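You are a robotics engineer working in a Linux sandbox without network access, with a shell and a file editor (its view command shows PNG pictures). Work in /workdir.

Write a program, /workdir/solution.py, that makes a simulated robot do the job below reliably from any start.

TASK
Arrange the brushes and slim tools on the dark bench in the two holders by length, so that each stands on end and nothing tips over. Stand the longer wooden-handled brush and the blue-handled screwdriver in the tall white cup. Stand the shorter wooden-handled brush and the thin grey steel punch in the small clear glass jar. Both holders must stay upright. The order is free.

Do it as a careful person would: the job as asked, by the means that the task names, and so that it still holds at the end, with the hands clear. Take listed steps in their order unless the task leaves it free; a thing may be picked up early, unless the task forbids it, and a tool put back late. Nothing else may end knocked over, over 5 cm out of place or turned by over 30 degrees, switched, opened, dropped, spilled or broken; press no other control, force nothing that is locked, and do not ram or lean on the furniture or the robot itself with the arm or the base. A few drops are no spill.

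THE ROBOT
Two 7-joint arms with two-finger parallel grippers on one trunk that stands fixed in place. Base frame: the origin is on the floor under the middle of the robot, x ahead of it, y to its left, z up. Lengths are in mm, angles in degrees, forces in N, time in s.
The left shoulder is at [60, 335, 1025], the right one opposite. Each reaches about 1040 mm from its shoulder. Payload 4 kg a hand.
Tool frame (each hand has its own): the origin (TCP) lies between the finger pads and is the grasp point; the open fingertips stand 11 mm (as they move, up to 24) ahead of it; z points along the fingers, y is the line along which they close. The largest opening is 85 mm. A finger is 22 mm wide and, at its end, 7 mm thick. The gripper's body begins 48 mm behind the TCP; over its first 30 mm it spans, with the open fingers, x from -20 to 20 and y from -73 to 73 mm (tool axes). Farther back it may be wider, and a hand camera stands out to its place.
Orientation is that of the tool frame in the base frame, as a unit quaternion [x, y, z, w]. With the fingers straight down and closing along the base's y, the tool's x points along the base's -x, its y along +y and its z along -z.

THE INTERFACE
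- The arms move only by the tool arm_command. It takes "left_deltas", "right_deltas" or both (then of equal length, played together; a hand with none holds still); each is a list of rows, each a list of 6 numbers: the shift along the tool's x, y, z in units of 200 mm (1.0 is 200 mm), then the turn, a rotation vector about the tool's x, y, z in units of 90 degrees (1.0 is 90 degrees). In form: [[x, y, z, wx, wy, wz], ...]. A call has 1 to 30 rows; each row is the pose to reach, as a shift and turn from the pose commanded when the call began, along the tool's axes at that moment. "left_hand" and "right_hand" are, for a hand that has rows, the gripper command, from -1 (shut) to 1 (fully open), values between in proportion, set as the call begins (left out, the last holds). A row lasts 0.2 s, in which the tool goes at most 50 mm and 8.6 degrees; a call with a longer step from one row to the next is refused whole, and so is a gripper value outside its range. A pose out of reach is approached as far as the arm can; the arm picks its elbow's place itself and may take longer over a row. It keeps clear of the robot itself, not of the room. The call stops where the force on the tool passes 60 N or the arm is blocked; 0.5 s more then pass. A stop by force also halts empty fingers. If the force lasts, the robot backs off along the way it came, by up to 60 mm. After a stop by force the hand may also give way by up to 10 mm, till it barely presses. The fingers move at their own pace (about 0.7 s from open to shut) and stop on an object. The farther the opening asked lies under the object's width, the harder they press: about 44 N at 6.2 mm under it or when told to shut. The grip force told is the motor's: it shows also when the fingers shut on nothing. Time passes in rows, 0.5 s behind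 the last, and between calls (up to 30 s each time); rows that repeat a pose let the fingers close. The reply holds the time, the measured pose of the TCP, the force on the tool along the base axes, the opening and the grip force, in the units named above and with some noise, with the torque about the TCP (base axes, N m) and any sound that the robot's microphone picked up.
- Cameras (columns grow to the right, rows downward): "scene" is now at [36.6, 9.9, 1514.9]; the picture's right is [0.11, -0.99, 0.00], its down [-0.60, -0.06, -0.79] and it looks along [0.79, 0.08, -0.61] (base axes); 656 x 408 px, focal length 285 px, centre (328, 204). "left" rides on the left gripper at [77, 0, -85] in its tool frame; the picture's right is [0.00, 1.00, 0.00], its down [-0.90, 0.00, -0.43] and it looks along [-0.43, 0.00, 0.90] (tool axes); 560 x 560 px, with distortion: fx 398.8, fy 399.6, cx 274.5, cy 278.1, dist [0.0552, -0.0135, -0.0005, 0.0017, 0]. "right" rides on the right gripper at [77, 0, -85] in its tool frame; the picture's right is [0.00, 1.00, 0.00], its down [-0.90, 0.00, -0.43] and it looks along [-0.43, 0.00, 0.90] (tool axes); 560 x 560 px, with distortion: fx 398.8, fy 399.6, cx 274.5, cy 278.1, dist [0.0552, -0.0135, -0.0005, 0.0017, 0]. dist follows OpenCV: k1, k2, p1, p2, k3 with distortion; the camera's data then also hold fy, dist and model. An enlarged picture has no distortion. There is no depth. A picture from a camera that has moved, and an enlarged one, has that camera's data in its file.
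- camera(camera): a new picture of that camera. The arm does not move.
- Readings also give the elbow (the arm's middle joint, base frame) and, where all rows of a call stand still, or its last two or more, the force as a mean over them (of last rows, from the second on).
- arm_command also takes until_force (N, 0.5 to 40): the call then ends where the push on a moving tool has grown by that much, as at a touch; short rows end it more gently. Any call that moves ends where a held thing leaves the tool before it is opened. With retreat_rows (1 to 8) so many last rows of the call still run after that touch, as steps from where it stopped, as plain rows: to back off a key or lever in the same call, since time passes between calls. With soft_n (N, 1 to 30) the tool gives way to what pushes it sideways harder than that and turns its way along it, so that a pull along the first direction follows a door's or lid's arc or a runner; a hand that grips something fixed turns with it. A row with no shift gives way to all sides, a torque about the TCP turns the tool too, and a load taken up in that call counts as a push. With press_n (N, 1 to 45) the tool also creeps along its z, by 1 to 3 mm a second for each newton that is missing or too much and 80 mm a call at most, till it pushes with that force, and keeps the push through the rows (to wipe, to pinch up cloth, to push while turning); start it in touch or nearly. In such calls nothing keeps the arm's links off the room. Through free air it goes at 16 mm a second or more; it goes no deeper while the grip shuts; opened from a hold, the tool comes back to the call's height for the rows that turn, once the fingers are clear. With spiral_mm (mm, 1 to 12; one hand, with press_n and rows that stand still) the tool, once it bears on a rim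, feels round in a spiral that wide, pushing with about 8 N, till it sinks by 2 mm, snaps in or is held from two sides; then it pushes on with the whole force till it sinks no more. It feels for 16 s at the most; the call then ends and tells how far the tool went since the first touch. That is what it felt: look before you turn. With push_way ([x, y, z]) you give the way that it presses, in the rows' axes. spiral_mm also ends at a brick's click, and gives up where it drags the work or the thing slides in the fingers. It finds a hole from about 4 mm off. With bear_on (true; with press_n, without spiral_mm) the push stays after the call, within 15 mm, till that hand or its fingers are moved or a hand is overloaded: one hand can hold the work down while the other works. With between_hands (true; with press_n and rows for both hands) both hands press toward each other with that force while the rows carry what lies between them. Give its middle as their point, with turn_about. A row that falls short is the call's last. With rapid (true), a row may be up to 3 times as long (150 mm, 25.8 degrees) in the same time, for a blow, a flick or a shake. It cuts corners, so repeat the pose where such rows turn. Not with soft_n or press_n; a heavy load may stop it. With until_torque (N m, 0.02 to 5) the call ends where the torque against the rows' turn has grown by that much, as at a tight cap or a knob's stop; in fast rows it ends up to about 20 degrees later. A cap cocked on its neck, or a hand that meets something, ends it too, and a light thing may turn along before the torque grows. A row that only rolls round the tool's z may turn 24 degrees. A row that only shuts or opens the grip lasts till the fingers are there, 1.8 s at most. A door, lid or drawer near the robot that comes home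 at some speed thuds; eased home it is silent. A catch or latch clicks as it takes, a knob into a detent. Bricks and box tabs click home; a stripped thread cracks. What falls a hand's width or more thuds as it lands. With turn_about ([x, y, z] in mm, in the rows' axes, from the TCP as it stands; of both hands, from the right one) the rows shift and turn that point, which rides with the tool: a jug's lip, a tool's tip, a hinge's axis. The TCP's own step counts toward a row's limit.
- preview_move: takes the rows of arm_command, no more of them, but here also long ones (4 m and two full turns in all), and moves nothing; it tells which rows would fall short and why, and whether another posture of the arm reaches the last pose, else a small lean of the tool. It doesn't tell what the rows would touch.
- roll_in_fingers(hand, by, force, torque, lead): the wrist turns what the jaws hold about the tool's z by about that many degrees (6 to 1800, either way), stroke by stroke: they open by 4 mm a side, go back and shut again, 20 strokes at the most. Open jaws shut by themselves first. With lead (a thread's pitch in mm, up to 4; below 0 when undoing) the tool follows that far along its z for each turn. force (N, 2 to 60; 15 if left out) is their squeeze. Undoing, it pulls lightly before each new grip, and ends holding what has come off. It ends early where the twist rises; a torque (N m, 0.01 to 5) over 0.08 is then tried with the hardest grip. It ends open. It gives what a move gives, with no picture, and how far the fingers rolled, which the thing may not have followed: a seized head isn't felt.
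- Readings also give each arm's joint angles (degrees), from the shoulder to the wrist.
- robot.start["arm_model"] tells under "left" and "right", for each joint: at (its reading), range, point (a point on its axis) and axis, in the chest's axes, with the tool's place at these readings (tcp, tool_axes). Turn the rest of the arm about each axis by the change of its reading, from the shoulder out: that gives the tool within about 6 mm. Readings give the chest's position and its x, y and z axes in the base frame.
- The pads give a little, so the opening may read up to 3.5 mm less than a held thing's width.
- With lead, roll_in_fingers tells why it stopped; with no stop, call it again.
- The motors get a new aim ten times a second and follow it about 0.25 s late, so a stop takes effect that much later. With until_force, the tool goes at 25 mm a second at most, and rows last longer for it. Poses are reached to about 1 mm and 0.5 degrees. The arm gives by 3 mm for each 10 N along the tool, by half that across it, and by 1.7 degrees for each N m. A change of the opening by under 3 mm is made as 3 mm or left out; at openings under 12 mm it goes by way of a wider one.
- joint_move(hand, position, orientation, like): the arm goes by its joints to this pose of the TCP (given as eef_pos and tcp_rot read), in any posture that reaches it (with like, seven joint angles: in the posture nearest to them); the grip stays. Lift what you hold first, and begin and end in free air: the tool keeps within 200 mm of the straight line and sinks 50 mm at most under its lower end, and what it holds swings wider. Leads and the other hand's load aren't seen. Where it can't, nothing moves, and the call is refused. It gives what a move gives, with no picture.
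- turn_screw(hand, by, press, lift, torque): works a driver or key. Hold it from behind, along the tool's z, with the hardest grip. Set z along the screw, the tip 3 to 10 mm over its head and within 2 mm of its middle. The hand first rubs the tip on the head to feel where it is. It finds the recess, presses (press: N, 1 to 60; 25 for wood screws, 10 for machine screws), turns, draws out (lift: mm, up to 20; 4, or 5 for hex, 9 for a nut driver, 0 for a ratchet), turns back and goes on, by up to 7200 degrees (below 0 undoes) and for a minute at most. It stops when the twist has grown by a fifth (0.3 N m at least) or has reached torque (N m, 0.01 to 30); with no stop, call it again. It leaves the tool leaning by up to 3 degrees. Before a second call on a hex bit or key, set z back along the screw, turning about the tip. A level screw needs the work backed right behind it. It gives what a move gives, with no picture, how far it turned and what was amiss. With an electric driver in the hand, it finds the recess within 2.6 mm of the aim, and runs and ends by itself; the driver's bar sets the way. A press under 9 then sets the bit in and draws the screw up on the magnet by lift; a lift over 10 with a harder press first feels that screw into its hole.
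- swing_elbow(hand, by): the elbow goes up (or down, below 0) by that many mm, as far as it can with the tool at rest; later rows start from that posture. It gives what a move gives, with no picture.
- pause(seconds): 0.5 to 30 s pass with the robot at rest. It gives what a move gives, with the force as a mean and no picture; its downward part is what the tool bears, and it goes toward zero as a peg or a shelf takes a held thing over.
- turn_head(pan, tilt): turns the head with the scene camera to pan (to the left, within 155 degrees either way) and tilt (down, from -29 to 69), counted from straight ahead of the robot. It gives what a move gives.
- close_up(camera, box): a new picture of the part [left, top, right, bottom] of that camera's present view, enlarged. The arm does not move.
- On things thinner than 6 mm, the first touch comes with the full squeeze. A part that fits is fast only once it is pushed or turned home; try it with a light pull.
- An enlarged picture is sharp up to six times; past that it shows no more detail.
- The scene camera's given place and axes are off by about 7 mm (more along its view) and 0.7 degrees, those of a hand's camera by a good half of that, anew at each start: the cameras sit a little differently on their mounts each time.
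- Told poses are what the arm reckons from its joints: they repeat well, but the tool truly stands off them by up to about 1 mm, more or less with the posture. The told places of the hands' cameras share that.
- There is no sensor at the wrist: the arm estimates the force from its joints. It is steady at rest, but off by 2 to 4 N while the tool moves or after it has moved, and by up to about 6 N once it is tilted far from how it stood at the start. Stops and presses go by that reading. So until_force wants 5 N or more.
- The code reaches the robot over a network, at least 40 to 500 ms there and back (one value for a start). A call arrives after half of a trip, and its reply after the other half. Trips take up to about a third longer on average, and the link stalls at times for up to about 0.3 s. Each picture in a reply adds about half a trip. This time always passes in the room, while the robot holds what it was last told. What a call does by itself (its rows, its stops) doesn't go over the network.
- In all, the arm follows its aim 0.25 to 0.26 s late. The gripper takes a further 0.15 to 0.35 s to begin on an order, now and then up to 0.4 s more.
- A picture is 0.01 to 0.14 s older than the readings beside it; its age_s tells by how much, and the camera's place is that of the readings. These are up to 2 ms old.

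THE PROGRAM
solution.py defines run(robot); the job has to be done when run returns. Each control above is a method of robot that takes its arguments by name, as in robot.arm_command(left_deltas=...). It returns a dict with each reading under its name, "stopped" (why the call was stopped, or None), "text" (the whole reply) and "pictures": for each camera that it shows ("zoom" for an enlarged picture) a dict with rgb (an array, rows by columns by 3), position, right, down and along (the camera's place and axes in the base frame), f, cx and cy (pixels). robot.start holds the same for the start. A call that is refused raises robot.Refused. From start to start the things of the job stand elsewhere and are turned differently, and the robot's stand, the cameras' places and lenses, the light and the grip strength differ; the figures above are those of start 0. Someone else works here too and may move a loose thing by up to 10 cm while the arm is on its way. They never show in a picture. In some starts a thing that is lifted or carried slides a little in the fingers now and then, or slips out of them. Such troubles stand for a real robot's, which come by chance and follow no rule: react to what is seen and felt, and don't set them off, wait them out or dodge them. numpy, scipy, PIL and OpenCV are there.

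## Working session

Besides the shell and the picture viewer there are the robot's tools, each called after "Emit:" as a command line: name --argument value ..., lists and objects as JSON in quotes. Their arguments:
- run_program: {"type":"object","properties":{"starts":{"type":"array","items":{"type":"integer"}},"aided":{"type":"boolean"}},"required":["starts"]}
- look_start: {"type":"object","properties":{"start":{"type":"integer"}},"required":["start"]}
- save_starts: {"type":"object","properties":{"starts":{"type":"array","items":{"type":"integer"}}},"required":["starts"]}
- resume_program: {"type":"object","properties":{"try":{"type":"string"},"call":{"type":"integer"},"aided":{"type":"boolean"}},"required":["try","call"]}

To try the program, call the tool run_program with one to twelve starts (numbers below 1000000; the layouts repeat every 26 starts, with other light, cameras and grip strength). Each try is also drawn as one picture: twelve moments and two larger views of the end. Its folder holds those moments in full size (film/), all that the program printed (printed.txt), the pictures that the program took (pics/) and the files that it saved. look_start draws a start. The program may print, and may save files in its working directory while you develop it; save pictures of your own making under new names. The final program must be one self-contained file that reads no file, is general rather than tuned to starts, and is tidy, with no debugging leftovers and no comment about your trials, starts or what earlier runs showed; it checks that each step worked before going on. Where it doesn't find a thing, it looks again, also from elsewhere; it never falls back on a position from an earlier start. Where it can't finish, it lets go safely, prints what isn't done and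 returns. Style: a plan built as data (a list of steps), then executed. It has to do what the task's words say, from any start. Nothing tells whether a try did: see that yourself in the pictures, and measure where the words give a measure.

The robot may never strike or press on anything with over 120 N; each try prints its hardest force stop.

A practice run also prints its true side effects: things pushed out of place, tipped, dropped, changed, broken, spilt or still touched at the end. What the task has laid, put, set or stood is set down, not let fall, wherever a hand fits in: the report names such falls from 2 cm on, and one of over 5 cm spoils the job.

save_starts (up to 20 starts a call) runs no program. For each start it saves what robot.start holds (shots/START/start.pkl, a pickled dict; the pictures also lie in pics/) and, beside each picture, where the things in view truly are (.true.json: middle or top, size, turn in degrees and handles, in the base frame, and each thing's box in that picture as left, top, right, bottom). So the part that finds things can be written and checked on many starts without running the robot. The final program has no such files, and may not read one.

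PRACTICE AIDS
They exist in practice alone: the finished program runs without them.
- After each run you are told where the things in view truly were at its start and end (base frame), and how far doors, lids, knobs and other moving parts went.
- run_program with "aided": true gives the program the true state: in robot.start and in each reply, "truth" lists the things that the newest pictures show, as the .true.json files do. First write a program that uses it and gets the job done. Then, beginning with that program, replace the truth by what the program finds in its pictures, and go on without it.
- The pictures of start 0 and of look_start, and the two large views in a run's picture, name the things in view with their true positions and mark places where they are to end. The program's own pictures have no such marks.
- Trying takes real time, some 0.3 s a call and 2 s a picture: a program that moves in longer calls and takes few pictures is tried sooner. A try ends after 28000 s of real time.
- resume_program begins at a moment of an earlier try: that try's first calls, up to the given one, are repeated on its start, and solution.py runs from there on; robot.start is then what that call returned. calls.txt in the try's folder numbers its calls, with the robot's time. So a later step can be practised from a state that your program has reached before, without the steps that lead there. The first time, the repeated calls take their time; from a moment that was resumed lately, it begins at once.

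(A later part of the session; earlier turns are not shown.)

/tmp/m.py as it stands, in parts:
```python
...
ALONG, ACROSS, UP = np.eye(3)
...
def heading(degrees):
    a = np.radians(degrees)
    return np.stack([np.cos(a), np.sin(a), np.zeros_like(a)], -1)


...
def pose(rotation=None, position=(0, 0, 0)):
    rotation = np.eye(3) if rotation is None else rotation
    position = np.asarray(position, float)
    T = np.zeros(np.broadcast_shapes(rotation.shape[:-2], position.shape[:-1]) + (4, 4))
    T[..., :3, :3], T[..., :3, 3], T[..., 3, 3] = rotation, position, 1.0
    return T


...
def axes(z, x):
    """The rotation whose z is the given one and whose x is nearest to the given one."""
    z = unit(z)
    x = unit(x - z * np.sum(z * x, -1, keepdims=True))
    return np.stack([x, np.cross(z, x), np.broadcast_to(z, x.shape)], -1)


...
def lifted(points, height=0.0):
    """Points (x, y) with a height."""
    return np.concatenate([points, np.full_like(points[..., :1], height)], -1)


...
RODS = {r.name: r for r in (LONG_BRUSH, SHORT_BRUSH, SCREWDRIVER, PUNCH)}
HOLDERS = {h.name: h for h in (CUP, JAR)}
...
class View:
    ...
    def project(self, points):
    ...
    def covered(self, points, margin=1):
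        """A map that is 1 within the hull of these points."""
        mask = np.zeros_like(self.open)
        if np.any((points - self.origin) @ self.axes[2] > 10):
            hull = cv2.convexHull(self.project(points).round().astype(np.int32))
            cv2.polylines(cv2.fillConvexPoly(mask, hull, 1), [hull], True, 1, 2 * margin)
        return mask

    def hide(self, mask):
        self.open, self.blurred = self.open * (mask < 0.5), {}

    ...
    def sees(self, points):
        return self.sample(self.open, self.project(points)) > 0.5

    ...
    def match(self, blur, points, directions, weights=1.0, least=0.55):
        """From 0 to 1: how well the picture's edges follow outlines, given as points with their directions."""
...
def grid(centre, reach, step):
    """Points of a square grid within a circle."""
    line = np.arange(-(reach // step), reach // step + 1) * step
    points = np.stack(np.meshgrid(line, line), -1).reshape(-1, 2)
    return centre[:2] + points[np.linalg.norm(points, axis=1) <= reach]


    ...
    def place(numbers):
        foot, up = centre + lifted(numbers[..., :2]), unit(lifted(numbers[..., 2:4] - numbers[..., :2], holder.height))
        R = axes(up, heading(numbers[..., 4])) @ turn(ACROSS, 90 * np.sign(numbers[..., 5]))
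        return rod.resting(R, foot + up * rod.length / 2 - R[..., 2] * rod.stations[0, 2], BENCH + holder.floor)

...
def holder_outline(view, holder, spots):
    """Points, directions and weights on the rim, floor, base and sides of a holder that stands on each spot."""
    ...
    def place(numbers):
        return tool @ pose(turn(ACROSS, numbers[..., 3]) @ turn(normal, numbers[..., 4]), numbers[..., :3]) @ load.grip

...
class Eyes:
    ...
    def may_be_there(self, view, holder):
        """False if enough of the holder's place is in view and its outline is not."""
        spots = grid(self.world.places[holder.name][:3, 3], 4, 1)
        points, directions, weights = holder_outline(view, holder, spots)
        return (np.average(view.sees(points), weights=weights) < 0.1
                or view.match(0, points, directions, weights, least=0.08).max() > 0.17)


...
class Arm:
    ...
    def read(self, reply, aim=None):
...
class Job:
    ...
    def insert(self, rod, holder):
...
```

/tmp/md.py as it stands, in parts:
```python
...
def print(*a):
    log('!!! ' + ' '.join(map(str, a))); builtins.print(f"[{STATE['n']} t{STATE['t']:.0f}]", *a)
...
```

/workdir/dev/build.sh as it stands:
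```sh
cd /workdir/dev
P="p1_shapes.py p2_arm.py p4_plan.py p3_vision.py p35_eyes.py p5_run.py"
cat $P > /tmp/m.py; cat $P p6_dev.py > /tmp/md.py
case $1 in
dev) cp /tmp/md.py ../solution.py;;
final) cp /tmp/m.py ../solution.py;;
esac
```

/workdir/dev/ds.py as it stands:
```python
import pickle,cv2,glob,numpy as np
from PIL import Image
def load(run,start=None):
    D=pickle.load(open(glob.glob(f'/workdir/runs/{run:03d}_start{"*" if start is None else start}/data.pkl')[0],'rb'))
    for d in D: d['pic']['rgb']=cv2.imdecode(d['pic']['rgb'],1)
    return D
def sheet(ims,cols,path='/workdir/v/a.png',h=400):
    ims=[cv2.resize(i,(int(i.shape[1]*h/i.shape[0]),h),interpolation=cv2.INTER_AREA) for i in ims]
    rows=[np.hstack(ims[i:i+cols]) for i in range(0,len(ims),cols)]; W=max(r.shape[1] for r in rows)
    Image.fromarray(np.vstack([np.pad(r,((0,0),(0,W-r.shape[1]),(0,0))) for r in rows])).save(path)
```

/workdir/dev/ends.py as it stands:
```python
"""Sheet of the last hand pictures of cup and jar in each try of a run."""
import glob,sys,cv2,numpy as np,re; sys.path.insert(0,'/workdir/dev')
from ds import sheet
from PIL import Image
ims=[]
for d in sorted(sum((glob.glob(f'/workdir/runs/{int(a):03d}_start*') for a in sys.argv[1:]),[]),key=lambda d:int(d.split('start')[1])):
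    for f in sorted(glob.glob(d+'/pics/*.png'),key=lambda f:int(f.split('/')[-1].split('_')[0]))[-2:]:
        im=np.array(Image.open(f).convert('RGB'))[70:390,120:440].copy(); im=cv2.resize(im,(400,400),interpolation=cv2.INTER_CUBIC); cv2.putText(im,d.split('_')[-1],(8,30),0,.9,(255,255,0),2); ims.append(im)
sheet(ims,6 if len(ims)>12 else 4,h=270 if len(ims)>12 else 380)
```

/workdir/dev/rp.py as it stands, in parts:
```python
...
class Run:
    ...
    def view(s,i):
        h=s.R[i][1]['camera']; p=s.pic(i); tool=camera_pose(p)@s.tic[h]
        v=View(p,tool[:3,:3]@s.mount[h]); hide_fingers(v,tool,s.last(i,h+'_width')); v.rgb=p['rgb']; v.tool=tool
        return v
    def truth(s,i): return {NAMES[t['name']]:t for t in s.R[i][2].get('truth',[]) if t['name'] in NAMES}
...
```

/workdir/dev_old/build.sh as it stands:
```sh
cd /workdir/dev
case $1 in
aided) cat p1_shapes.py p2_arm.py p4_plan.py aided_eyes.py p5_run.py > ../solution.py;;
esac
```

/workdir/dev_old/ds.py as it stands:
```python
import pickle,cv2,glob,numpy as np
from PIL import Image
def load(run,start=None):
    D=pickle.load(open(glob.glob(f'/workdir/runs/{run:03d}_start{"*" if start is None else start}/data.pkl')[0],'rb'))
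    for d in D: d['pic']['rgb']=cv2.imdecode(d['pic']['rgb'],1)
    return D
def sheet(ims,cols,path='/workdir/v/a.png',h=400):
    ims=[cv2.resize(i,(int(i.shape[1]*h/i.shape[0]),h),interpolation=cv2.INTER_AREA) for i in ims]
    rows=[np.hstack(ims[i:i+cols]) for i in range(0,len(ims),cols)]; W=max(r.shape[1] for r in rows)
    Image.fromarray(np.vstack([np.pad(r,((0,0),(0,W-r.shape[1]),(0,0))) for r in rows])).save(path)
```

Emit:
run_program --starts '[26,34,38,52,53,54]' --aided true

```text
start 26: the program ran to its end; ended at 533 s after 224 calls; force stops 0; side effects: none; picture: runs/018_start26/film.png
truly, at the start (base frame, mm): paste brush middle [651.0, 88.0, 872.0], turned -61.0 degrees; catch jar middle [962.0, 172.0, 905.0], turned 141.0 degrees; pin punch middle [569.0, 246.0, 865.0], turned -142.0 degrees; brass brush middle [697.0, -305.0, 875.0], turned -129.0 degrees; condensate cup middle [780.0, 150.0, 935.0], turned 145.0 degrees; screwdriver middle [552.0, 65.0, 872.0], turned -70.0 degrees
truly, at the end (base frame, mm): paste brush middle [966.0, 184.0, 929.0], turned -75.0 degrees; catch jar middle [962.0, 172.0, 905.0], turned 141.0 degrees; pin punch middle [954.0, 170.0, 928.0], turned -15.0 degrees; brass brush middle [799.0, 140.0, 964.0], turned -30.0 degrees; condensate cup middle [780.0, 148.0, 935.0], turned 147.0 degrees; screwdriver middle [765.0, 163.0, 954.0], turned -40.0 degrees
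[123 t286] fetch 'long brush' 'cup': the long brush slipped out of the fingers
[224 t533] Done: all four stand in their holders.
cpu 78 calls 224 sim 533.0

start 34: the program ran to its end; ended at 537 s after 215 calls; force stops 0; side effects: none; picture: runs/018_start34/film.png
truly, at the start (base frame, mm): paste brush middle [677.0, 112.0, 872.0], turned -130.0 degrees; catch jar middle [754.0, -92.0, 905.0], turned -11.0 degrees; pin punch middle [765.0, 224.0, 865.0], turned -107.0 degrees; brass brush middle [867.0, -414.0, 875.0], turned -145.0 degrees; condensate cup middle [625.0, -54.0, 935.0], turned 179.0 degrees; screwdriver middle [634.0, -296.0, 872.0], turned 27.0 degrees
truly, at the end (base frame, mm): paste brush middle [765.0, -79.0, 927.0], turned 58.0 degrees; catch jar middle [754.0, -92.0, 905.0], turned -11.0 degrees; pin punch middle [738.0, -91.0, 934.0], turned 2.0 degrees; brass brush middle [645.0, -57.0, 964.0], turned -14.0 degrees; condensate cup middle [625.0, -54.0, 935.0], turned 179.0 degrees; screwdriver middle [604.0, -46.0, 954.0], turned -27.0 degrees
[215 t537] Done: all four stand in their holders.
cpu 77 calls 215 sim 536.9

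start 38: the program ran to its end; ended at 534 s after 222 calls; force stops 0; side effects: none; picture: runs/018_start38/film.png
truly, at the start (base frame, mm): paste brush middle [513.0, 179.0, 872.0], turned 104.0 degrees; catch jar middle [811.0, 22.0, 905.0], turned -82.0 degrees; pin punch middle [625.0, 212.0, 865.0], turned 166.0 degrees; brass brush middle [614.0, -213.0, 875.0], turned 105.0 degrees; condensate cup middle [577.0, -25.0, 935.0], turned -29.0 degrees; screwdriver middle [461.0, -171.0, 872.0], turned -98.0 degrees
truly, at the end (base frame, mm): paste brush middle [823.0, 25.0, 929.0], turned 27.0 degrees; catch jar middle [811.0, 22.0, 905.0], turned -82.0 degrees; pin punch middle [799.0, 11.0, 934.0], turned 60.0 degrees; brass brush middle [586.0, 2.0, 960.0], turned -106.0 degrees; condensate cup middle [577.0, -25.0, 935.0], turned -28.0 degrees; screwdriver middle [571.0, -49.0, 954.0], turned 68.0 degrees
[38 t85] fetch 'short brush' 'jar': the short brush does not lie as the grip was planned
[107 t246] insert 'punch' 'jar': the jar seems to have moved
[222 t533] Done: all four stand in their holders.
cpu 86 calls 222 sim 533.4

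start 52: the program ran to its end; ended at 505 s after 209 calls; force stops 0; side effects: none; picture: runs/018_start52/film.png
truly, at the start (base frame, mm): paste brush middle [651.0, 88.0, 872.0], turned -61.0 degrees; catch jar middle [962.0, 172.0, 905.0], turned 141.0 degrees; pin punch middle [569.0, 246.0, 865.0], turned -142.0 degrees; brass brush middle [697.0, -305.0, 875.0], turned -129.0 degrees; condensate cup middle [780.0, 150.0, 935.0], turned 145.0 degrees; screwdriver middle [552.0, 65.0, 872.0], turned -70.0 degrees
truly, at the end (base frame, mm): paste brush middle [974.0, 179.0, 929.0], turned 43.0 degrees; catch jar middle [962.0, 172.0, 905.0], turned 141.0 degrees; pin punch middle [953.0, 170.0, 929.0], turned -27.0 degrees; brass brush middle [796.0, 137.0, 964.0], turned -47.0 degrees; condensate cup middle [780.0, 150.0, 935.0], turned 145.0 degrees; screwdriver middle [767.0, 168.0, 954.0], turned -53.0 degrees
[31 t67] fetch 'short brush' 'jar': the short brush does not lie as the grip was planned
[209 t505] Done: all four stand in their holders.
cpu 77 calls 209 sim 504.8

start 53: the program ran to its end; ended at 529 s after 214 calls; force stops 0; side effects: none; picture: runs/018_start53/film.png
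truly, at the start (base frame, mm): paste brush middle [506.0, 182.0, 872.0], turned 52.0 degrees; catch jar middle [768.0, -40.0, 905.0], turned 105.0 degrees; brass brush middle [535.0, -380.0, 875.0], turned 72.0 degrees; condensate cup middle [840.0, -198.0, 935.0], turned 173.0 degrees; screwdriver middle [548.0, -231.0, 872.0], turned 0.0 degrees
truly, at the end (base frame, mm): paste brush middle [780.0, -35.0, 929.0], turned -143.0 degrees; catch jar middle [768.0, -40.0, 905.0], turned 105.0 degrees; pin punch middle [764.0, -34.0, 928.0], turned -71.0 degrees; brass brush middle [856.0, -211.0, 964.0], turned -36.0 degrees; condensate cup middle [840.0, -198.0, 935.0], turned 173.0 degrees; screwdriver middle [849.0, -184.0, 952.0], turned 175.0 degrees
[127 t307] fetch 'long brush' 'cup': the long brush does not lie as the grip was planned
[214 t528] Done: all four stand in their holders.
cpu 73 calls 214 sim 528.4

start 54: the program ran to its end; ended at 582 s after 233 calls; force stops 0; side effects: none; picture: runs/018_start54/film.png
truly, at the start (base frame, mm): paste brush middle [604.0, 350.0, 872.0], turned -81.0 degrees; catch jar middle [895.0, 270.0, 905.0], turned -112.0 degrees; pin punch middle [738.0, 479.0, 865.0], turned -8.0 degrees; brass brush middle [745.0, -203.0, 875.0], turned -14.0 degrees; condensate cup middle [562.0, -71.0, 935.0], turned 5.0 degrees; screwdriver middle [648.0, 71.0, 872.0], turned 94.0 degrees
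truly, at the end (base frame, mm): paste brush middle [890.0, 269.0, 929.0], turned 37.0 degrees; catch jar middle [895.0, 270.0, 905.0], turned -111.0 degrees; pin punch middle [902.0, 269.0, 928.0], turned 156.0 degrees; brass brush middle [575.0, -44.0, 960.0], turned -116.0 degrees; condensate cup middle [563.0, -70.0, 935.0], turned 5.0 degrees; screwdriver middle [584.0, -73.0, 953.0], turned -122.0 degrees
[233 t582] Done: all four stand in their holders.
cpu 75 calls 233 sim 581.9
```

```bash
cd /workdir; python dev/ends.py 18; grep -h "held\|== insert" runs/018_start3[48]/trace.txt | cut -c1-170
```

```text
      held short brush q0.76 [677.6, 111.3, 1002.0] yaw-130 el-1 up1.0 ERR[0.6, 0.3, 1.0] dyaw0.1 tilt0 foot moved [0.5, -0.2, -1.3] 0.3s
== insert short brush jar
      held short brush q0.78 [770.7, -177.2, 1050.2] yaw-106 el-40 up0.7 ERR[0.7, -0.2, 2.2] dyaw0.4 tilt43 foot moved [0.4, 0.1, -0.5] 0.3s
      held short brush q0.65 [740.6, -132.7, 1030.6] yaw-127 el88 up-0.0 ERR[0.6, 1.3, -0.4] dyaw5.6 tilt91 foot moved [-2.4, -0.0, 3.9] 0.3s
      held short brush q0.67 [739.8, -134.7, 1030.2] yaw71 el90 up0.0 ERR[0.8, 1.3, 0.2] dyaw10.6 tilt89 foot moved [-0.4, 0.0, 0.0] 0.3s
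      held short brush q0.66 [755.2, -92.9, 1029.7] yaw67 el90 up0.0 ERR[0.2, 1.1, -0.3] dyaw7.1 tilt89 foot moved [0.5, 0.0, -1.0] 0.3s
      held punch q0.60 [714.9, 232.8, 995.9] yaw-106 el2 up1.0 ERR[0.9, 1.8, 0.9] dyaw0.2 tilt0 foot moved [-0.7, -0.5, 1.1] 0.2s
      held punch q0.67 [627.6, 231.9, 994.8] yaw59 el1 up1.0 ERR[0.6, -0.1, -1.2] dyaw0.2 tilt0 foot moved [0.7, -0.1, -0.9] 0.2s
== insert punch jar
      held punch q0.65 [687.2, -93.2, 1043.8] yaw50 el13 up0.9 ERR[1.2, -0.2, -1.2] dyaw-0.2 tilt20 foot moved [0.1, 0.1, -0.2] 0.3s
      held punch q0.66 [725.9, -132.5, 1034.3] yaw41 el-90 up-0.0 ERR[0.9, 1.5, -0.7] dyaw-10.9 tilt91 foot moved [-0.3, 0.1, 1.3] 0.2s
      held punch q0.64 [741.7, -89.9, 1034.5] yaw52 el-90 up-0.0 ERR[0.7, 1.1, -0.5] dyaw1.1 tilt91 foot moved [-0.0, 0.2, 0.1] 0.2s
      held long brush q0.82 [867.5, -415.0, 1000.8] yaw-145 el3 up1.0 ERR[1.5, 0.0, 0.8] dyaw-0.1 tilt4 foot moved [-6.1, -0.0, 7.9] 0.3s
== insert long brush cup
      held long brush q0.76 [653.7, -185.7, 1114.6] yaw95 el59 up0.4 ERR[-0.3, -0.7, -0.4] dyaw-0.4 tilt64 foot moved [-0.4, 0.2, 0.5] 0.3s
      held long brush q0.75 [615.0, -96.9, 1125.3] yaw-144 el90 up-0.0 ERR[0.0, 0.1, -0.7] dyaw-11.0 tilt91 foot moved [-0.5, 0.1, 0.6] 0.3s
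      held long brush q0.77 [626.2, -52.9, 1122.2] yaw-133 el89 up-0.0 ERR[0.2, 0.1, -3.8] dyaw-2.6 tilt91 foot moved [1.7, -0.1, 2.0] 0.3s
      held screwdriver q0.76 [634.7, -296.3, 1002.2] yaw28 el-1 up1.0 ERR[0.7, -0.3, 0.2] dyaw-0.0 tilt0 foot moved [-0.8, -1.4, 1.4] 0.5s
== insert screwdriver cup
      held screwdriver q0.78 [621.9, -109.0, 1113.4] yaw20 el11 up0.9 ERR[0.9, -1.0, 0.4] dyaw-0.8 tilt20 foot moved [-0.0, 1.1, -0.0] 0.5s
      held screwdriver q0.68 [564.7, -49.3, 1114.1] yaw-4 el-88 up-0.0 ERR[-0.3, -0.3, -0.9] dyaw28.3 tilt90 foot moved [-1.8, 0.4, 3.3] 0.5s
      held screwdriver q0.71 [564.0, -49.4, 1114.8] yaw-3 el-90 up-0.0 ERR[1.0, -0.4, -1.2] dyaw161.4 tilt89 foot moved [-0.4, 0.1, 0.5] 0.5s
      held screwdriver q0.72 [608.6, -48.5, 1115.0] yaw-20 el-90 up-0.0 ERR[0.6, -0.5, -1.0] dyaw144.3 tilt89 foot moved [0.5, -0.2, -0.6] 0.5s
      held short brush q0.83 [483.7, 98.5, 1003.3] yaw103 el-0 up1.0 ERR[0.7, -0.5, 1.3] dyaw0.6 tilt0 foot moved [0.9, 0.4, -0.8] 0.3s
== insert short brush jar
      held short brush q0.78 [838.4, 100.6, 1043.8] yaw106 el-31 up0.8 ERR[-0.6, -0.4, 2.8] dyaw-0.1 tilt35 foot moved [0.3, -0.2, -0.2] 0.3s
      held short brush q0.74 [787.3, 58.7, 1030.0] yaw121 el89 up-0.0 ERR[-0.7, 0.7, -1.0] dyaw-58.9 tilt90 foot moved [-0.4, -0.2, 1.1] 0.3s
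      held short brush q0.75 [811.0, 19.7, 1029.7] yaw122 el89 up-0.0 ERR[0.0, -0.3, -0.3] dyaw-59.1 tilt90 foot moved [-1.0, -0.0, 1.6] 0.3s
      held punch q0.69 [572.5, 222.9, 996.5] yaw167 el1 up0.9 ERR[-0.5, -0.1, 1.5] dyaw0.1 tilt31 foot moved [1.1, -0.4, -2.0] 0.3s
== insert punch jar
      held punch q0.68 [685.9, 32.9, 1094.9] yaw-18 el48 up0.7 ERR[-0.1, 0.9, 1.9] dyaw0.5 tilt48 foot moved [0.0, -0.4, -0.3] 0.3s
      held punch q0.76 [772.6, 44.7, 1034.6] yaw-50 el-89 up-0.0 ERR[-0.4, -0.3, -0.4] dyaw-29.5 tilt90 foot moved [-0.6, -0.1, 3.2] 0.3s
      held punch q0.78 [771.6, 45.4, 1035.0] yaw-66 el-90 up-0.0 ERR[0.6, -0.6, 0.0] dyaw180.0 tilt89 foot moved [-0.2, -0.2, 1.3] 0.3s
      held punch q0.79 [801.0, 12.7, 1035.0] yaw127 el-89 up0.0 ERR[0.0, -0.3, 0.0] dyaw10.3 tilt89 foot moved [0.4, 0.4, -1.9] 0.3s
== insert punch jar
      held punch q0.60 [743.2, 40.0, 1063.5] yaw-44 el36 up0.8 ERR[0.2, 0.0, 1.5] dyaw0.0 tilt36 foot moved [0.3, 0.4, -1.6] 0.3s
      held punch q0.76 [772.1, 44.6, 1034.8] yaw-67 el-88 up-0.0 ERR[0.1, -1.4, -0.2] dyaw9.9 tilt90 foot moved [-0.7, -0.7, 3.5] 0.3s
      held punch q0.77 [771.4, 45.5, 1034.7] yaw-51 el-89 up-0.0 ERR[1.4, -1.5, -0.3] dyaw-165.2 tilt89 foot moved [-0.3, -0.1, 1.7] 0.3s
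      held punch q0.81 [801.8, 11.6, 1035.2] yaw-30 el-89 up-0.0 ERR[0.8, -1.4, 0.2] dyaw-148.1 tilt89 foot moved [0.2, 0.3, -0.7] 0.3s
      held long brush q0.74 [614.0, -212.6, 1005.9] yaw105 el1 up1.0 ERR[-0.0, 0.4, 0.9] dyaw0.3 tilt0 foot moved [1.1, -0.0, -1.8] 0.3s
== insert long brush cup
      held long brush q0.73 [528.9, -66.0, 1110.1] yaw92 el24 up0.9 ERR[-0.1, -0.0, 1.1] dyaw-0.2 tilt28 foot moved [0.1, 0.1, -0.1] 0.4s
      held long brush q0.72 [570.4, -67.5, 1125.0] yaw102 el-89 up-0.0 ERR[-0.6, -0.5, -0.0] dyaw16.1 tilt91 foot moved [-0.8, 0.3, 0.7] 0.3s
      held long brush q0.74 [577.4, -23.4, 1125.3] yaw-105 el-89 up0.0 ERR[-0.6, -0.4, 0.3] dyaw170.4 tilt91 foot moved [0.7, -0.0, -0.9] 0.4s
      held screwdriver q0.74 [460.4, -172.2, 1002.4] yaw-98 el-0 up1.0 ERR[-0.6, -1.2, 0.4] dyaw-0.3 tilt0 foot moved [0.6, 0.9, 0.1] 0.6s
== insert screwdriver cup
      held screwdriver q0.76 [525.8, -37.9, 1141.5] yaw53 el35 up0.8 ERR[-0.2, 0.1, 0.5] dyaw-0.2 tilt40 foot moved [-0.1, -0.2, 0.2] 0.6s
      held screwdriver q0.68 [565.7, -89.6, 1114.9] yaw-107 el-89 up0.0 ERR[-0.3, 0.4, -0.1] dyaw-14.3 tilt90 foot moved [0.0, 0.1, -0.3] 0.7s
      held screwdriver q0.66 [572.4, -44.7, 1115.1] yaw-100 el-90 up0.0 ERR[-0.6, 0.3, 0.1] dyaw-19.4 tilt90 foot moved [0.0, -0.0, -0.2] 0.7s
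```

View /workdir/v/a.png

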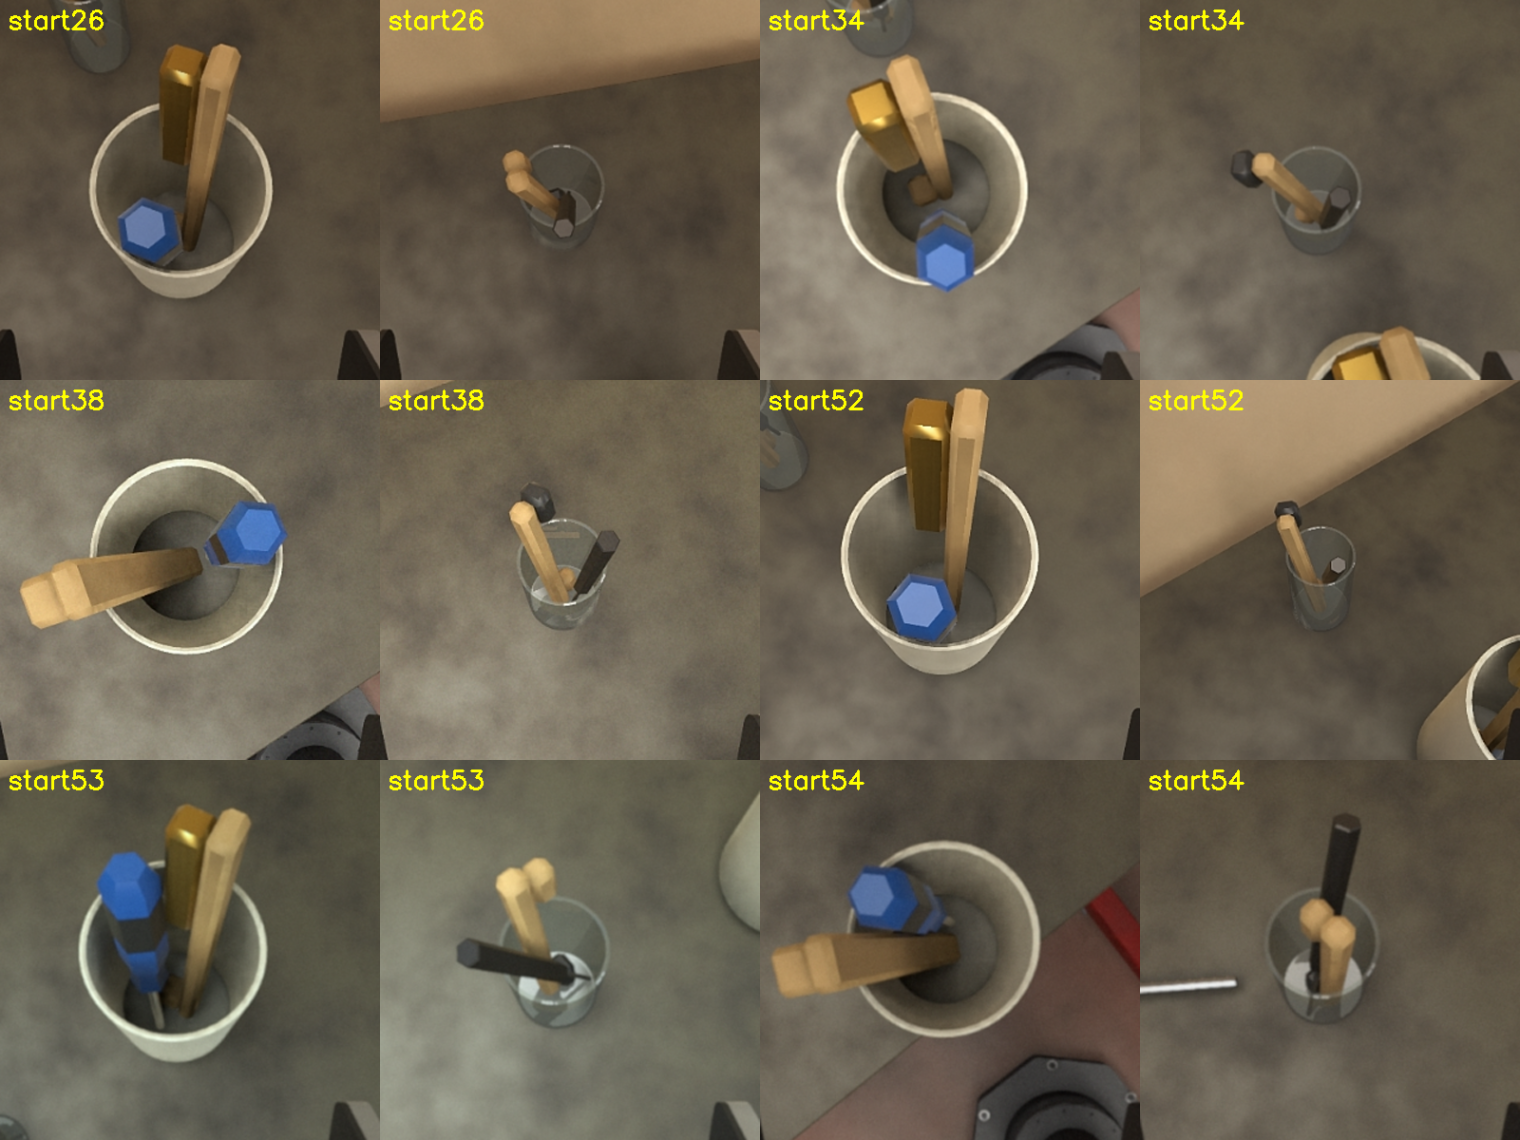

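```bash
cd /workdir/dev; cat > /tmp/t6.py <<'EOF'
import sys,glob,re; sys.path.insert(0,'/workdir/dev')
from rp import *
from ds import sheet
import pickle
ims=[]; rows=[]
for f in sorted(glob.glob('/workdir/runs/01[2678]_*/trace.txt')):
    name=f.split('/')[-2]; r=None; holder=None; place={}; grip=None
    for l in open(f):
        if l.startswith('== insert'): holder=HOLDERS[l.split()[-1]]; rod=RODS[' '.join(l.split()[2:-1])]; k=0
        if ' --- camera' in l: call=int(l.split()[0])
        mm=re.match(r'\s+(cup|jar) q([\d.]+) (\[.*?\])',l)
        if mm and float(mm.group(2))>.28: place[mm.group(1)]=np.array(eval(mm.group(3)))
        if 'may_be_there' in l:
            r=r or Run(name); v=r.view(call); k+=1
            t=r.truth(call).get(rod.name)
            # hide the load roughly: a vertical rod at its true place
            if t:
                T=pose(axes(heading(0),-UP)@np.eye(3),t['centre']); pts=np.array(t['centre'])+np.vstack([lifted(heading(np.arange(0,360,30))[:,:2]*(rod.width/2+2.5),z) for z in (-rod.length/2,rod.length/2)])
                v.hide(v.covered(pts,2))
            out=[]
            for d in (np.zeros(3),60*heading(0),60*heading(90),60*heading(180),60*heading(270),25*heading(45),25*heading(225)):
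                spots=grid(place[holder.name]+d,4,1); p,dd,w=holder_outline(v,holder,spots)
                out.append((np.average(v.sees(p),weights=w),v.match(0,p,dd,w,least=.08).max()))
            rows.append((holder.name,name,call,'False' in l,out))
            if 'False' in l:
                im=cv2.resize(v.rgb,None,fx=2,fy=2); p,dd,w=holder_outline(v,holder,place[holder.name][None,:2])
                for (x,y),s in zip(v.project(p[0])*2,v.sees(p[0])): cv2.circle(im,(int(x),int(y)),3,(255,0,0) if s else (0,0,255),-1)
                ims.append(im); print(name,call,np.round(out,2).tolist())
pickle.dump(rows,open('/tmp/mbt.pkl','wb')); sheet(ims,3,h=650)
for h in HOLDERS:
    R=[x for x in rows if x[0]==h]; o=np.array([x[4] for x in R])
    print(h,len(R),'seen',np.percentile(o[:,0,0],[0,5,25,50]).round(2),'true q',np.percentile(o[:,0,1],[0,2,5,10,25,50]).round(2),'false q',np.percentile(o[:,1:,1],[50,75,90,95,99,100]).round(2))
EOF
OMP_NUM_THREADS=1 python /tmp/t6.py
```

```text
012_start2 128 [[0.56, 0.15], [0.75, 0.05], [0.55, 0.05], [0.51, 0.04], [0.9, 0.02], [0.47, 0.09], [0.53, 0.0]]
016_start12 106 [[0.36, 0.05], [0.57, 0.01], [0.19, 0.04], [0.21, 0.22], [0.42, 0.01], [0.53, 0.01], [0.41, 0.08]]
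018_start38 107 [[0.37, 0.12], [0.54, -0.0], [0.12, 0.06], [0.18, 0.09], [0.36, 0.03], [0.49, 0.01], [0.38, 0.02]]
cup 119 seen [0.   0.   0.03 0.18] true q [0.   0.   0.   0.   0.22 0.56] false q [0.02 0.05 0.1  0.13 0.19 0.31]
jar 124 seen [0.   0.05 0.29 0.37] true q [0.   0.   0.11 0.23 0.3  0.37] false q [0.03 0.05 0.08 0.11 0.14 0.25]
```

View /workdir/v/a.png

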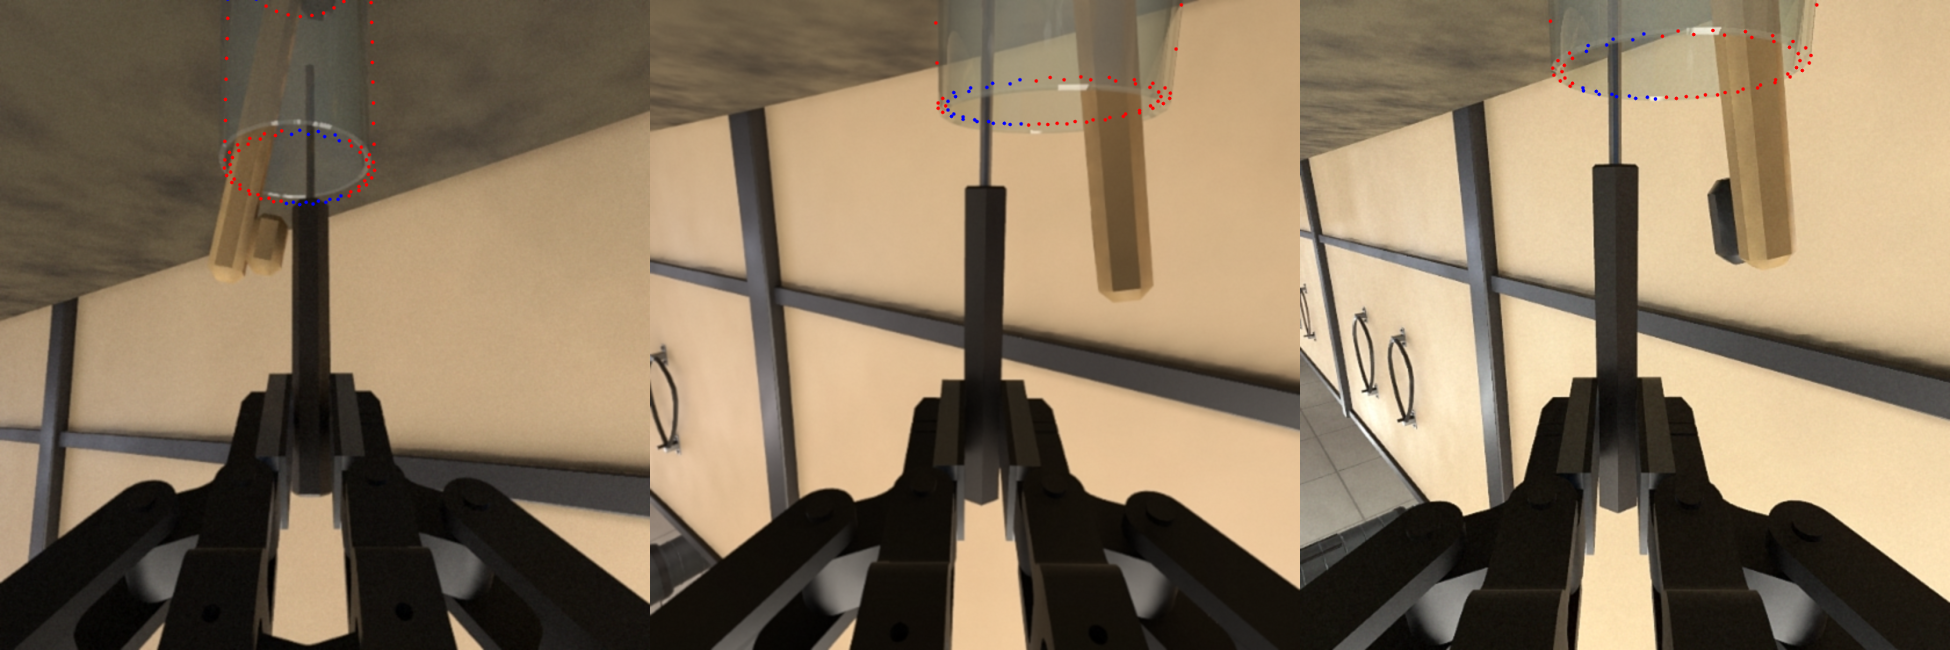

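```bash
cd /workdir/dev; sed -i 's/v.match(0,p,dd,w,least=.08).max()))/max(v.match(0,p+dz*UP,dd,w,least=.08).max() for dz in np.arange(-2.4,2.5,.8))))/' /tmp/t6.py; cat >> /tmp/t6.py <<'EOF'
for h in HOLDERS:
    o=np.array([x[4] for x in rows if x[0]==h]); t=o[o[:,0,0]>.1,0,1]; f=o[:,1:][o[:,1:,0]>.1][:,1]
    print(h,'true',np.sort(t)[:8].round(2),'false>.17',(f>.17).mean().round(3),'>.2',(f>.2).mean().round(3),'>.23',(f>.23).mean().round(3))
EOF
OMP_NUM_THREADS=1 python /tmp/t6.py
```

```text
012_start2 128 [[0.56, 0.26], [0.75, 0.05], [0.55, 0.05], [0.51, 0.06], [0.9, 0.02], [0.47, 0.1], [0.53, 0.02]]
016_start12 106 [[0.36, 0.21], [0.57, 0.02], [0.19, 0.05], [0.21, 0.22], [0.42, 0.02], [0.53, 0.03], [0.41, 0.08]]
018_start38 107 [[0.37, 0.14], [0.54, 0.0], [0.12, 0.07], [0.18, 0.17], [0.36, 0.05], [0.49, 0.02], [0.38, 0.05]]
cup 119 seen [0.   0.   0.03 0.18] true q [0.   0.   0.   0.   0.23 0.61] false q [0.03 0.07 0.12 0.15 0.22 0.33]
jar 124 seen [0.   0.05 0.29 0.37] true q [0.   0.   0.21 0.26 0.33 0.4 ] false q [0.04 0.07 0.1  0.12 0.2  0.28]
cup true [0.23 0.35 0.37 0.37 0.4  0.46 0.47 0.5 ] false>.17 0.031 >.2 0.013 >.23 0.009
jar true [0.14 0.21 0.21 0.25 0.26 0.26 0.26 0.26] false>.17 0.009 >.2 0.006 >.23 0.001
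```

```bash
cd /workdir/dev; cat > ed.py <<'EOF'
def edit(path,*pairs):
    s=open(path).read()
    for a,b in pairs:
        assert s.count(a)==1,(path,a,s.count(a)); s=s.replace(a,b)
    open(path,'w').write(s)
EOF
python - <<'EOF'
from ed import edit
edit('p35_eyes.py',('''        return (np.average(view.sees(points), weights=weights) < 0.1
                or view.match(0, points, directions, weights, least=0.08).max() > 0.17)''',
'''        matches = [view.match(0, points + rise * UP, directions, weights, 0.08) for rise in np.linspace(-2.4, 2.4, 7)]
        return np.average(view.sees(points), weights=weights) < 0.1 or np.max(matches) > 0.17'''))
EOF
sh build.sh dev; mkdir -p /tmp/mk; cp /tmp/m.py /tmp/mk/
OMP_NUM_THREADS=1 nohup nice python mock2.py $(seq 200 420) > /tmp/mock2.txt 2>&1 &
```

```text
(no output)
```

Emit:
run_program --starts '[55,56,57,58,59,60,61,62,63,64,78,79]' --aided true

```text
start 55: the program ran to its end; ended at 508 s after 202 calls; force stops 0; side effects: none; picture: runs/019_start55/film.png
truly, at the start (base frame, mm): paste brush middle [605.0, 371.0, 872.0], turned 73.0 degrees; catch jar middle [681.0, 372.0, 905.0], turned 38.0 degrees; pin punch middle [479.0, 384.0, 865.0], turned 151.0 degrees; brass brush middle [673.0, -178.0, 875.0], turned 13.0 degrees; condensate cup middle [885.0, -138.0, 935.0], turned -154.0 degrees; screwdriver middle [637.0, 241.0, 872.0], turned -23.0 degrees
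truly, at the end (base frame, mm): paste brush middle [695.0, 373.0, 929.0], turned 22.0 degrees; catch jar middle [681.0, 372.0, 905.0], turned 38.0 degrees; pin punch middle [666.0, 368.0, 933.0], turned -7.0 degrees; brass brush middle [912.0, -152.0, 960.0], turned 154.0 degrees; condensate cup middle [885.0, -138.0, 935.0], turned -154.0 degrees; screwdriver middle [866.0, -127.0, 954.0], turned -24.0 degrees
[202 t508] Done: all four stand in their holders.
cpu 83 calls 202 sim 507.9

start 56: the program ran to its end; ended at 509 s after 212 calls; force stops 0; side effects: none; picture: runs/019_start56/film.png
truly, at the start (base frame, mm): paste brush middle [521.0, 305.0, 872.0], turned 33.0 degrees; catch jar middle [585.0, 195.0, 905.0], turned 60.0 degrees; pin punch middle [808.0, 379.0, 865.0], turned -99.0 degrees; brass brush middle [673.0, -114.0, 875.0], turned 108.0 degrees; condensate cup middle [767.0, 194.0, 935.0], turned -54.0 degrees; screwdriver middle [552.0, 20.0, 872.0], turned 3.0 degrees
truly, at the end (base frame, mm): paste brush middle [590.0, 186.0, 929.0], turned 109.0 degrees; catch jar middle [585.0, 195.0, 905.0], turned 60.0 degrees; pin punch middle [577.0, 209.0, 934.0], turned -63.0 degrees; brass brush middle [778.0, 178.0, 964.0], turned -68.0 degrees; condensate cup middle [767.0, 194.0, 935.0], turned -54.0 degrees; screwdriver middle [759.0, 216.0, 954.0], turned -66.0 degrees
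[212 t509] Done: all four stand in their holders.
cpu 95 calls 212 sim 508.6

start 57: the program ran to its end; ended at 506 s after 204 calls; force stops 0; side effects: none; picture: runs/019_start57/film.png
truly, at the start (base frame, mm): paste brush middle [477.0, 87.0, 872.0], turned -1.0 degrees; catch jar middle [503.0, 183.0, 905.0], turned 78.0 degrees; pin punch middle [506.0, 346.0, 865.0], turned -32.0 degrees; brass brush middle [680.0, -354.0, 875.0], turned -83.0 degrees; condensate cup middle [695.0, -9.0, 935.0], turned 136.0 degrees; screwdriver middle [449.0, -186.0, 872.0], turned 108.0 degrees
truly, at the end (base frame, mm): paste brush middle [511.0, 179.0, 929.0], turned 164.0 degrees; catch jar middle [503.0, 183.0, 905.0], turned 79.0 degrees; pin punch middle [486.0, 187.0, 934.0], turned -62.0 degrees; brass brush middle [721.0, 6.0, 960.0], turned -149.0 degrees; condensate cup middle [696.0, -8.0, 935.0], turned 136.0 degrees; screwdriver middle [687.0, 14.0, 954.0], turned -73.0 degrees
[28 t70] fetch 'short brush' 'jar': the short brush does not lie as the grip was planned
[204 t506] Done: all four stand in their holders.
cpu 91 calls 204 sim 505.8

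start 58: the program ran to its end; ended at 473 s after 199 calls; force stops 0; side effects: none; picture: runs/019_start58/film.png
truly, at the start (base frame, mm): paste brush middle [585.0, 106.0, 872.0], turned -147.0 degrees; catch jar middle [836.0, -143.0, 905.0], turned -57.0 degrees; pin punch middle [514.0, 282.0, 865.0], turned -64.0 degrees; brass brush middle [747.0, -442.0, 875.0], turned 112.0 degrees; condensate cup middle [962.0, -292.0, 935.0], turned -127.0 degrees; screwdriver middle [497.0, -167.0, 872.0], turned 67.0 degrees
truly, at the end (base frame, mm): paste brush middle [842.0, -131.0, 929.0], turned 62.0 degrees; catch jar middle [836.0, -143.0, 905.0], turned -57.0 degrees; pin punch middle [839.0, -159.0, 934.0], turned 111.0 degrees; brass brush middle [971.0, -308.0, 964.0], turned -53.0 degrees; condensate cup middle [961.0, -292.0, 935.0], turned -126.0 degrees; screwdriver middle [969.0, -271.0, 954.0], turned -112.0 degrees
[199 t473] Done: all four stand in their holders.
cpu 73 calls 199 sim 472.6

start 59: the program ran to its end; ended at 417 s after 183 calls; force stops 0; side effects: none; picture: runs/019_start59/film.png
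truly, at the start (base frame, mm): paste brush middle [376.0, 391.0, 872.0], turned 49.0 degrees; catch jar middle [306.0, 590.0, 905.0], turned -173.0 degrees; pin punch middle [342.0, 891.0, 865.0], turned 12.0 degrees; brass brush middle [704.0, 435.0, 875.0], turned -91.0 degrees; condensate cup middle [618.0, 599.0, 935.0], turned 81.0 degrees; screwdriver middle [510.0, 513.0, 872.0], turned -26.0 degrees
truly, at the end (base frame, mm): paste brush middle [298.0, 607.0, 928.0], turned 115.0 degrees; catch jar middle [306.0, 590.0, 905.0], turned -173.0 degrees; pin punch middle [304.0, 583.0, 928.0], turned 50.0 degrees; brass brush middle [638.0, 597.0, 964.0], turned -11.0 degrees; condensate cup middle [618.0, 600.0, 935.0], turned 81.0 degrees; screwdriver middle [599.0, 610.0, 954.0], turned -30.0 degrees
[183 t417] Done: all four stand in their holders.
cpu 85 calls 183 sim 417.1

start 60: the program ran to its end; ended at 474 s after 208 calls; force stops 0; side effects: none; picture: runs/019_start60/film.png
truly, at the start (base frame, mm): paste brush middle [677.0, 112.0, 872.0], turned -130.0 degrees; catch jar middle [754.0, -92.0, 905.0], turned -11.0 degrees; pin punch middle [765.0, 224.0, 865.0], turned -107.0 degrees; brass brush middle [867.0, -414.0, 875.0], turned -145.0 degrees; condensate cup middle [625.0, -54.0, 935.0], turned 179.0 degrees; screwdriver middle [634.0, -296.0, 872.0], turned 27.0 degrees
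truly, at the end (base frame, mm): paste brush middle [767.0, -92.0, 929.0], turned -17.0 degrees; catch jar middle [754.0, -92.0, 905.0], turned -11.0 degrees; pin punch middle [742.0, -81.0, 934.0], turned -40.0 degrees; brass brush middle [645.0, -56.0, 964.0], turned -14.0 degrees; condensate cup middle [625.0, -54.0, 935.0], turned 179.0 degrees; screwdriver middle [606.0, -43.0, 954.0], turned -30.0 degrees
[208 t474] Done: all four stand in their holders.
cpu 90 calls 208 sim 474.2

start 61: the program ran to its end; ended at 517 s after 204 calls; force stops 0; side effects: none; picture: runs/019_start61/film.png
truly, at the start (base frame, mm): paste brush middle [652.0, 11.0, 872.0], turned -136.0 degrees; catch jar middle [828.0, 81.0, 905.0], turned 170.0 degrees; pin punch middle [518.0, 105.0, 865.0], turned 101.0 degrees; brass brush middle [700.0, -378.0, 875.0], turned 65.0 degrees; condensate cup middle [934.0, -162.0, 935.0], turned 169.0 degrees; screwdriver middle [505.0, -224.0, 872.0], turned -87.0 degrees
truly, at the end (base frame, mm): paste brush middle [832.0, 70.0, 929.0], turned -68.0 degrees; catch jar middle [828.0, 81.0, 905.0], turned 170.0 degrees; pin punch middle [822.0, 95.0, 933.0], turned -57.0 degrees; brass brush middle [958.0, -179.0, 960.0], turned 142.0 degrees; condensate cup middle [935.0, -161.0, 935.0], turned 169.0 degrees; screwdriver middle [949.0, -143.0, 954.0], turned -146.0 degrees
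[204 t517] Done: all four stand in their holders.
cpu 74 calls 204 sim 516.8

start 62: the program ran to its end; ended at 469 s after 203 calls; force stops 0; side effects: none; picture: runs/019_start62/film.png
truly, at the start (base frame, mm): paste brush middle [493.0, 243.0, 872.0], turned 76.0 degrees; catch jar middle [969.0, 139.0, 905.0], turned 46.0 degrees; pin punch middle [592.0, 384.0, 865.0], turned 135.0 degrees; brass brush middle [559.0, -262.0, 875.0], turned 29.0 degrees; condensate cup middle [864.0, -129.0, 935.0], turned -70.0 degrees; screwdriver middle [678.0, 77.0, 872.0], turned -114.0 degrees
truly, at the end (base frame, mm): paste brush middle [973.0, 149.0, 929.0], turned -104.0 degrees; catch jar middle [969.0, 139.0, 905.0], turned 46.0 degrees; pin punch middle [959.0, 127.0, 933.0], turned 23.0 degrees; brass brush middle [890.0, -117.0, 959.0], turned -152.0 degrees; condensate cup middle [864.0, -129.0, 935.0], turned -70.0 degrees; screwdriver middle [851.0, -109.0, 954.0], turned -85.0 degrees
[114 t261] fetch 'long brush' 'cup': the long brush does not lie as the grip was planned
[203 t469] Done: all four stand in their holders.
cpu 73 calls 203 sim 469.2

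start 63: the program ran to its end; ended at 599 s after 262 calls; force stops 0; side effects: none; picture: runs/019_start63/film.png
truly, at the start (base frame, mm): paste brush middle [540.0, 120.0, 872.0], turned 16.0 degrees; catch jar middle [809.0, 115.0, 905.0], turned -153.0 degrees; pin punch middle [806.0, 404.0, 865.0], turned -102.0 degrees; brass brush middle [635.0, -436.0, 875.0], turned -155.0 degrees; condensate cup middle [806.0, -190.0, 935.0], turned 2.0 degrees; screwdriver middle [656.0, -92.0, 872.0], turned -86.0 degrees
truly, at the end (base frame, mm): paste brush middle [813.0, 104.0, 929.0], turned 100.0 degrees; catch jar middle [809.0, 115.0, 905.0], turned -153.0 degrees; pin punch middle [804.0, 130.0, 934.0], turned -71.0 degrees; brass brush middle [820.0, -202.0, 964.0], turned -37.0 degrees; condensate cup middle [806.0, -190.0, 935.0], turned 2.0 degrees; screwdriver middle [790.0, -174.0, 954.0], turned -27.0 degrees
[194 t444] insert 'screwdriver' 'cup': the screwdriver does not sit in the fingers as it should
[195 t444] insert 'screwdriver' 'cup': the screwdriver does not sit in the fingers as it should
[196 t444] insert 'screwdriver' 'cup': the screwdriver does not sit in the fingers as it should
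[262 t599] Done: all four stand in their holders.
cpu 99 calls 262 sim 599.0

start 64: the program ran to its end; ended at 509 s after 214 calls; force stops 0; side effects: none; picture: runs/019_start64/film.png
truly, at the start (base frame, mm): paste brush middle [513.0, 179.0, 872.0], turned 104.0 degrees; catch jar middle [811.0, 22.0, 905.0], turned -82.0 degrees; pin punch middle [625.0, 212.0, 865.0], turned 166.0 degrees; brass brush middle [614.0, -213.0, 875.0], turned 105.0 degrees; condensate cup middle [577.0, -25.0, 935.0], turned -29.0 degrees; screwdriver middle [461.0, -171.0, 872.0], turned -98.0 degrees
truly, at the end (base frame, mm): paste brush middle [824.0, 25.0, 929.0], turned 25.0 degrees; catch jar middle [811.0, 22.0, 905.0], turned -82.0 degrees; pin punch middle [800.0, 9.0, 934.0], turned 61.0 degrees; brass brush middle [588.0, 0.0, 959.0], turned -103.0 degrees; condensate cup middle [579.0, -25.0, 935.0], turned -30.0 degrees; screwdriver middle [562.0, -15.0, 953.0], turned -78.0 degrees
[36 t85] fetch 'short brush' 'jar': the short brush does not lie as the grip was planned
[40 t96] fetch 'short brush' 'jar': the short brush does not lie as the grip was planned
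[214 t508] Done: all four stand in their holders.
cpu 110 calls 214 sim 508.5

start 78: the program ran to its end; ended at 546 s after 211 calls; force stops 0; side effects: none; picture: runs/019_start78/film.png
truly, at the start (base frame, mm): paste brush middle [651.0, 88.0, 872.0], turned -61.0 degrees; catch jar middle [962.0, 172.0, 905.0], turned 141.0 degrees; pin punch middle [569.0, 246.0, 865.0], turned -142.0 degrees; brass brush middle [697.0, -305.0, 875.0], turned -129.0 degrees; condensate cup middle [780.0, 150.0, 935.0], turned 145.0 degrees; screwdriver middle [552.0, 65.0, 872.0], turned -70.0 degrees
truly, at the end (base frame, mm): paste brush middle [965.0, 182.0, 929.0], turned -106.0 degrees; catch jar middle [962.0, 172.0, 905.0], turned 141.0 degrees; pin punch middle [947.0, 165.0, 934.0], turned 19.0 degrees; brass brush middle [798.0, 141.0, 964.0], turned -35.0 degrees; condensate cup middle [780.0, 150.0, 935.0], turned 145.0 degrees; screwdriver middle [770.0, 169.0, 954.0], turned -61.0 degrees
[118 t308] fetch 'long brush' 'cup': the long brush does not lie as the grip was planned
[211 t545] Done: all four stand in their holders.
cpu 91 calls 211 sim 545.2

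start 79: the program ran to its end; ended at 497 s after 203 calls; force stops 0; side effects: none; picture: runs/019_start79/film.png
truly, at the start (base frame, mm): paste brush middle [506.0, 182.0, 872.0], turned 52.0 degrees; catch jar middle [768.0, -40.0, 905.0], turned 105.0 degrees; brass brush middle [535.0, -380.0, 875.0], turned 72.0 degrees; condensate cup middle [840.0, -198.0, 935.0], turned 173.0 degrees; screwdriver middle [548.0, -231.0, 872.0], turned 0.0 degrees
truly, at the end (base frame, mm): paste brush middle [771.0, -51.0, 929.0], turned 89.0 degrees; catch jar middle [768.0, -40.0, 905.0], turned 105.0 degrees; pin punch middle [763.0, -25.0, 934.0], turned -68.0 degrees; brass brush middle [861.0, -183.0, 959.0], turned -146.0 degrees; condensate cup middle [840.0, -198.0, 935.0], turned 173.0 degrees; screwdriver middle [819.0, -184.0, 954.0], turned -39.0 degrees
[203 t497] Done: all four stand in their holders.
cpu 79 calls 203 sim 496.6
```

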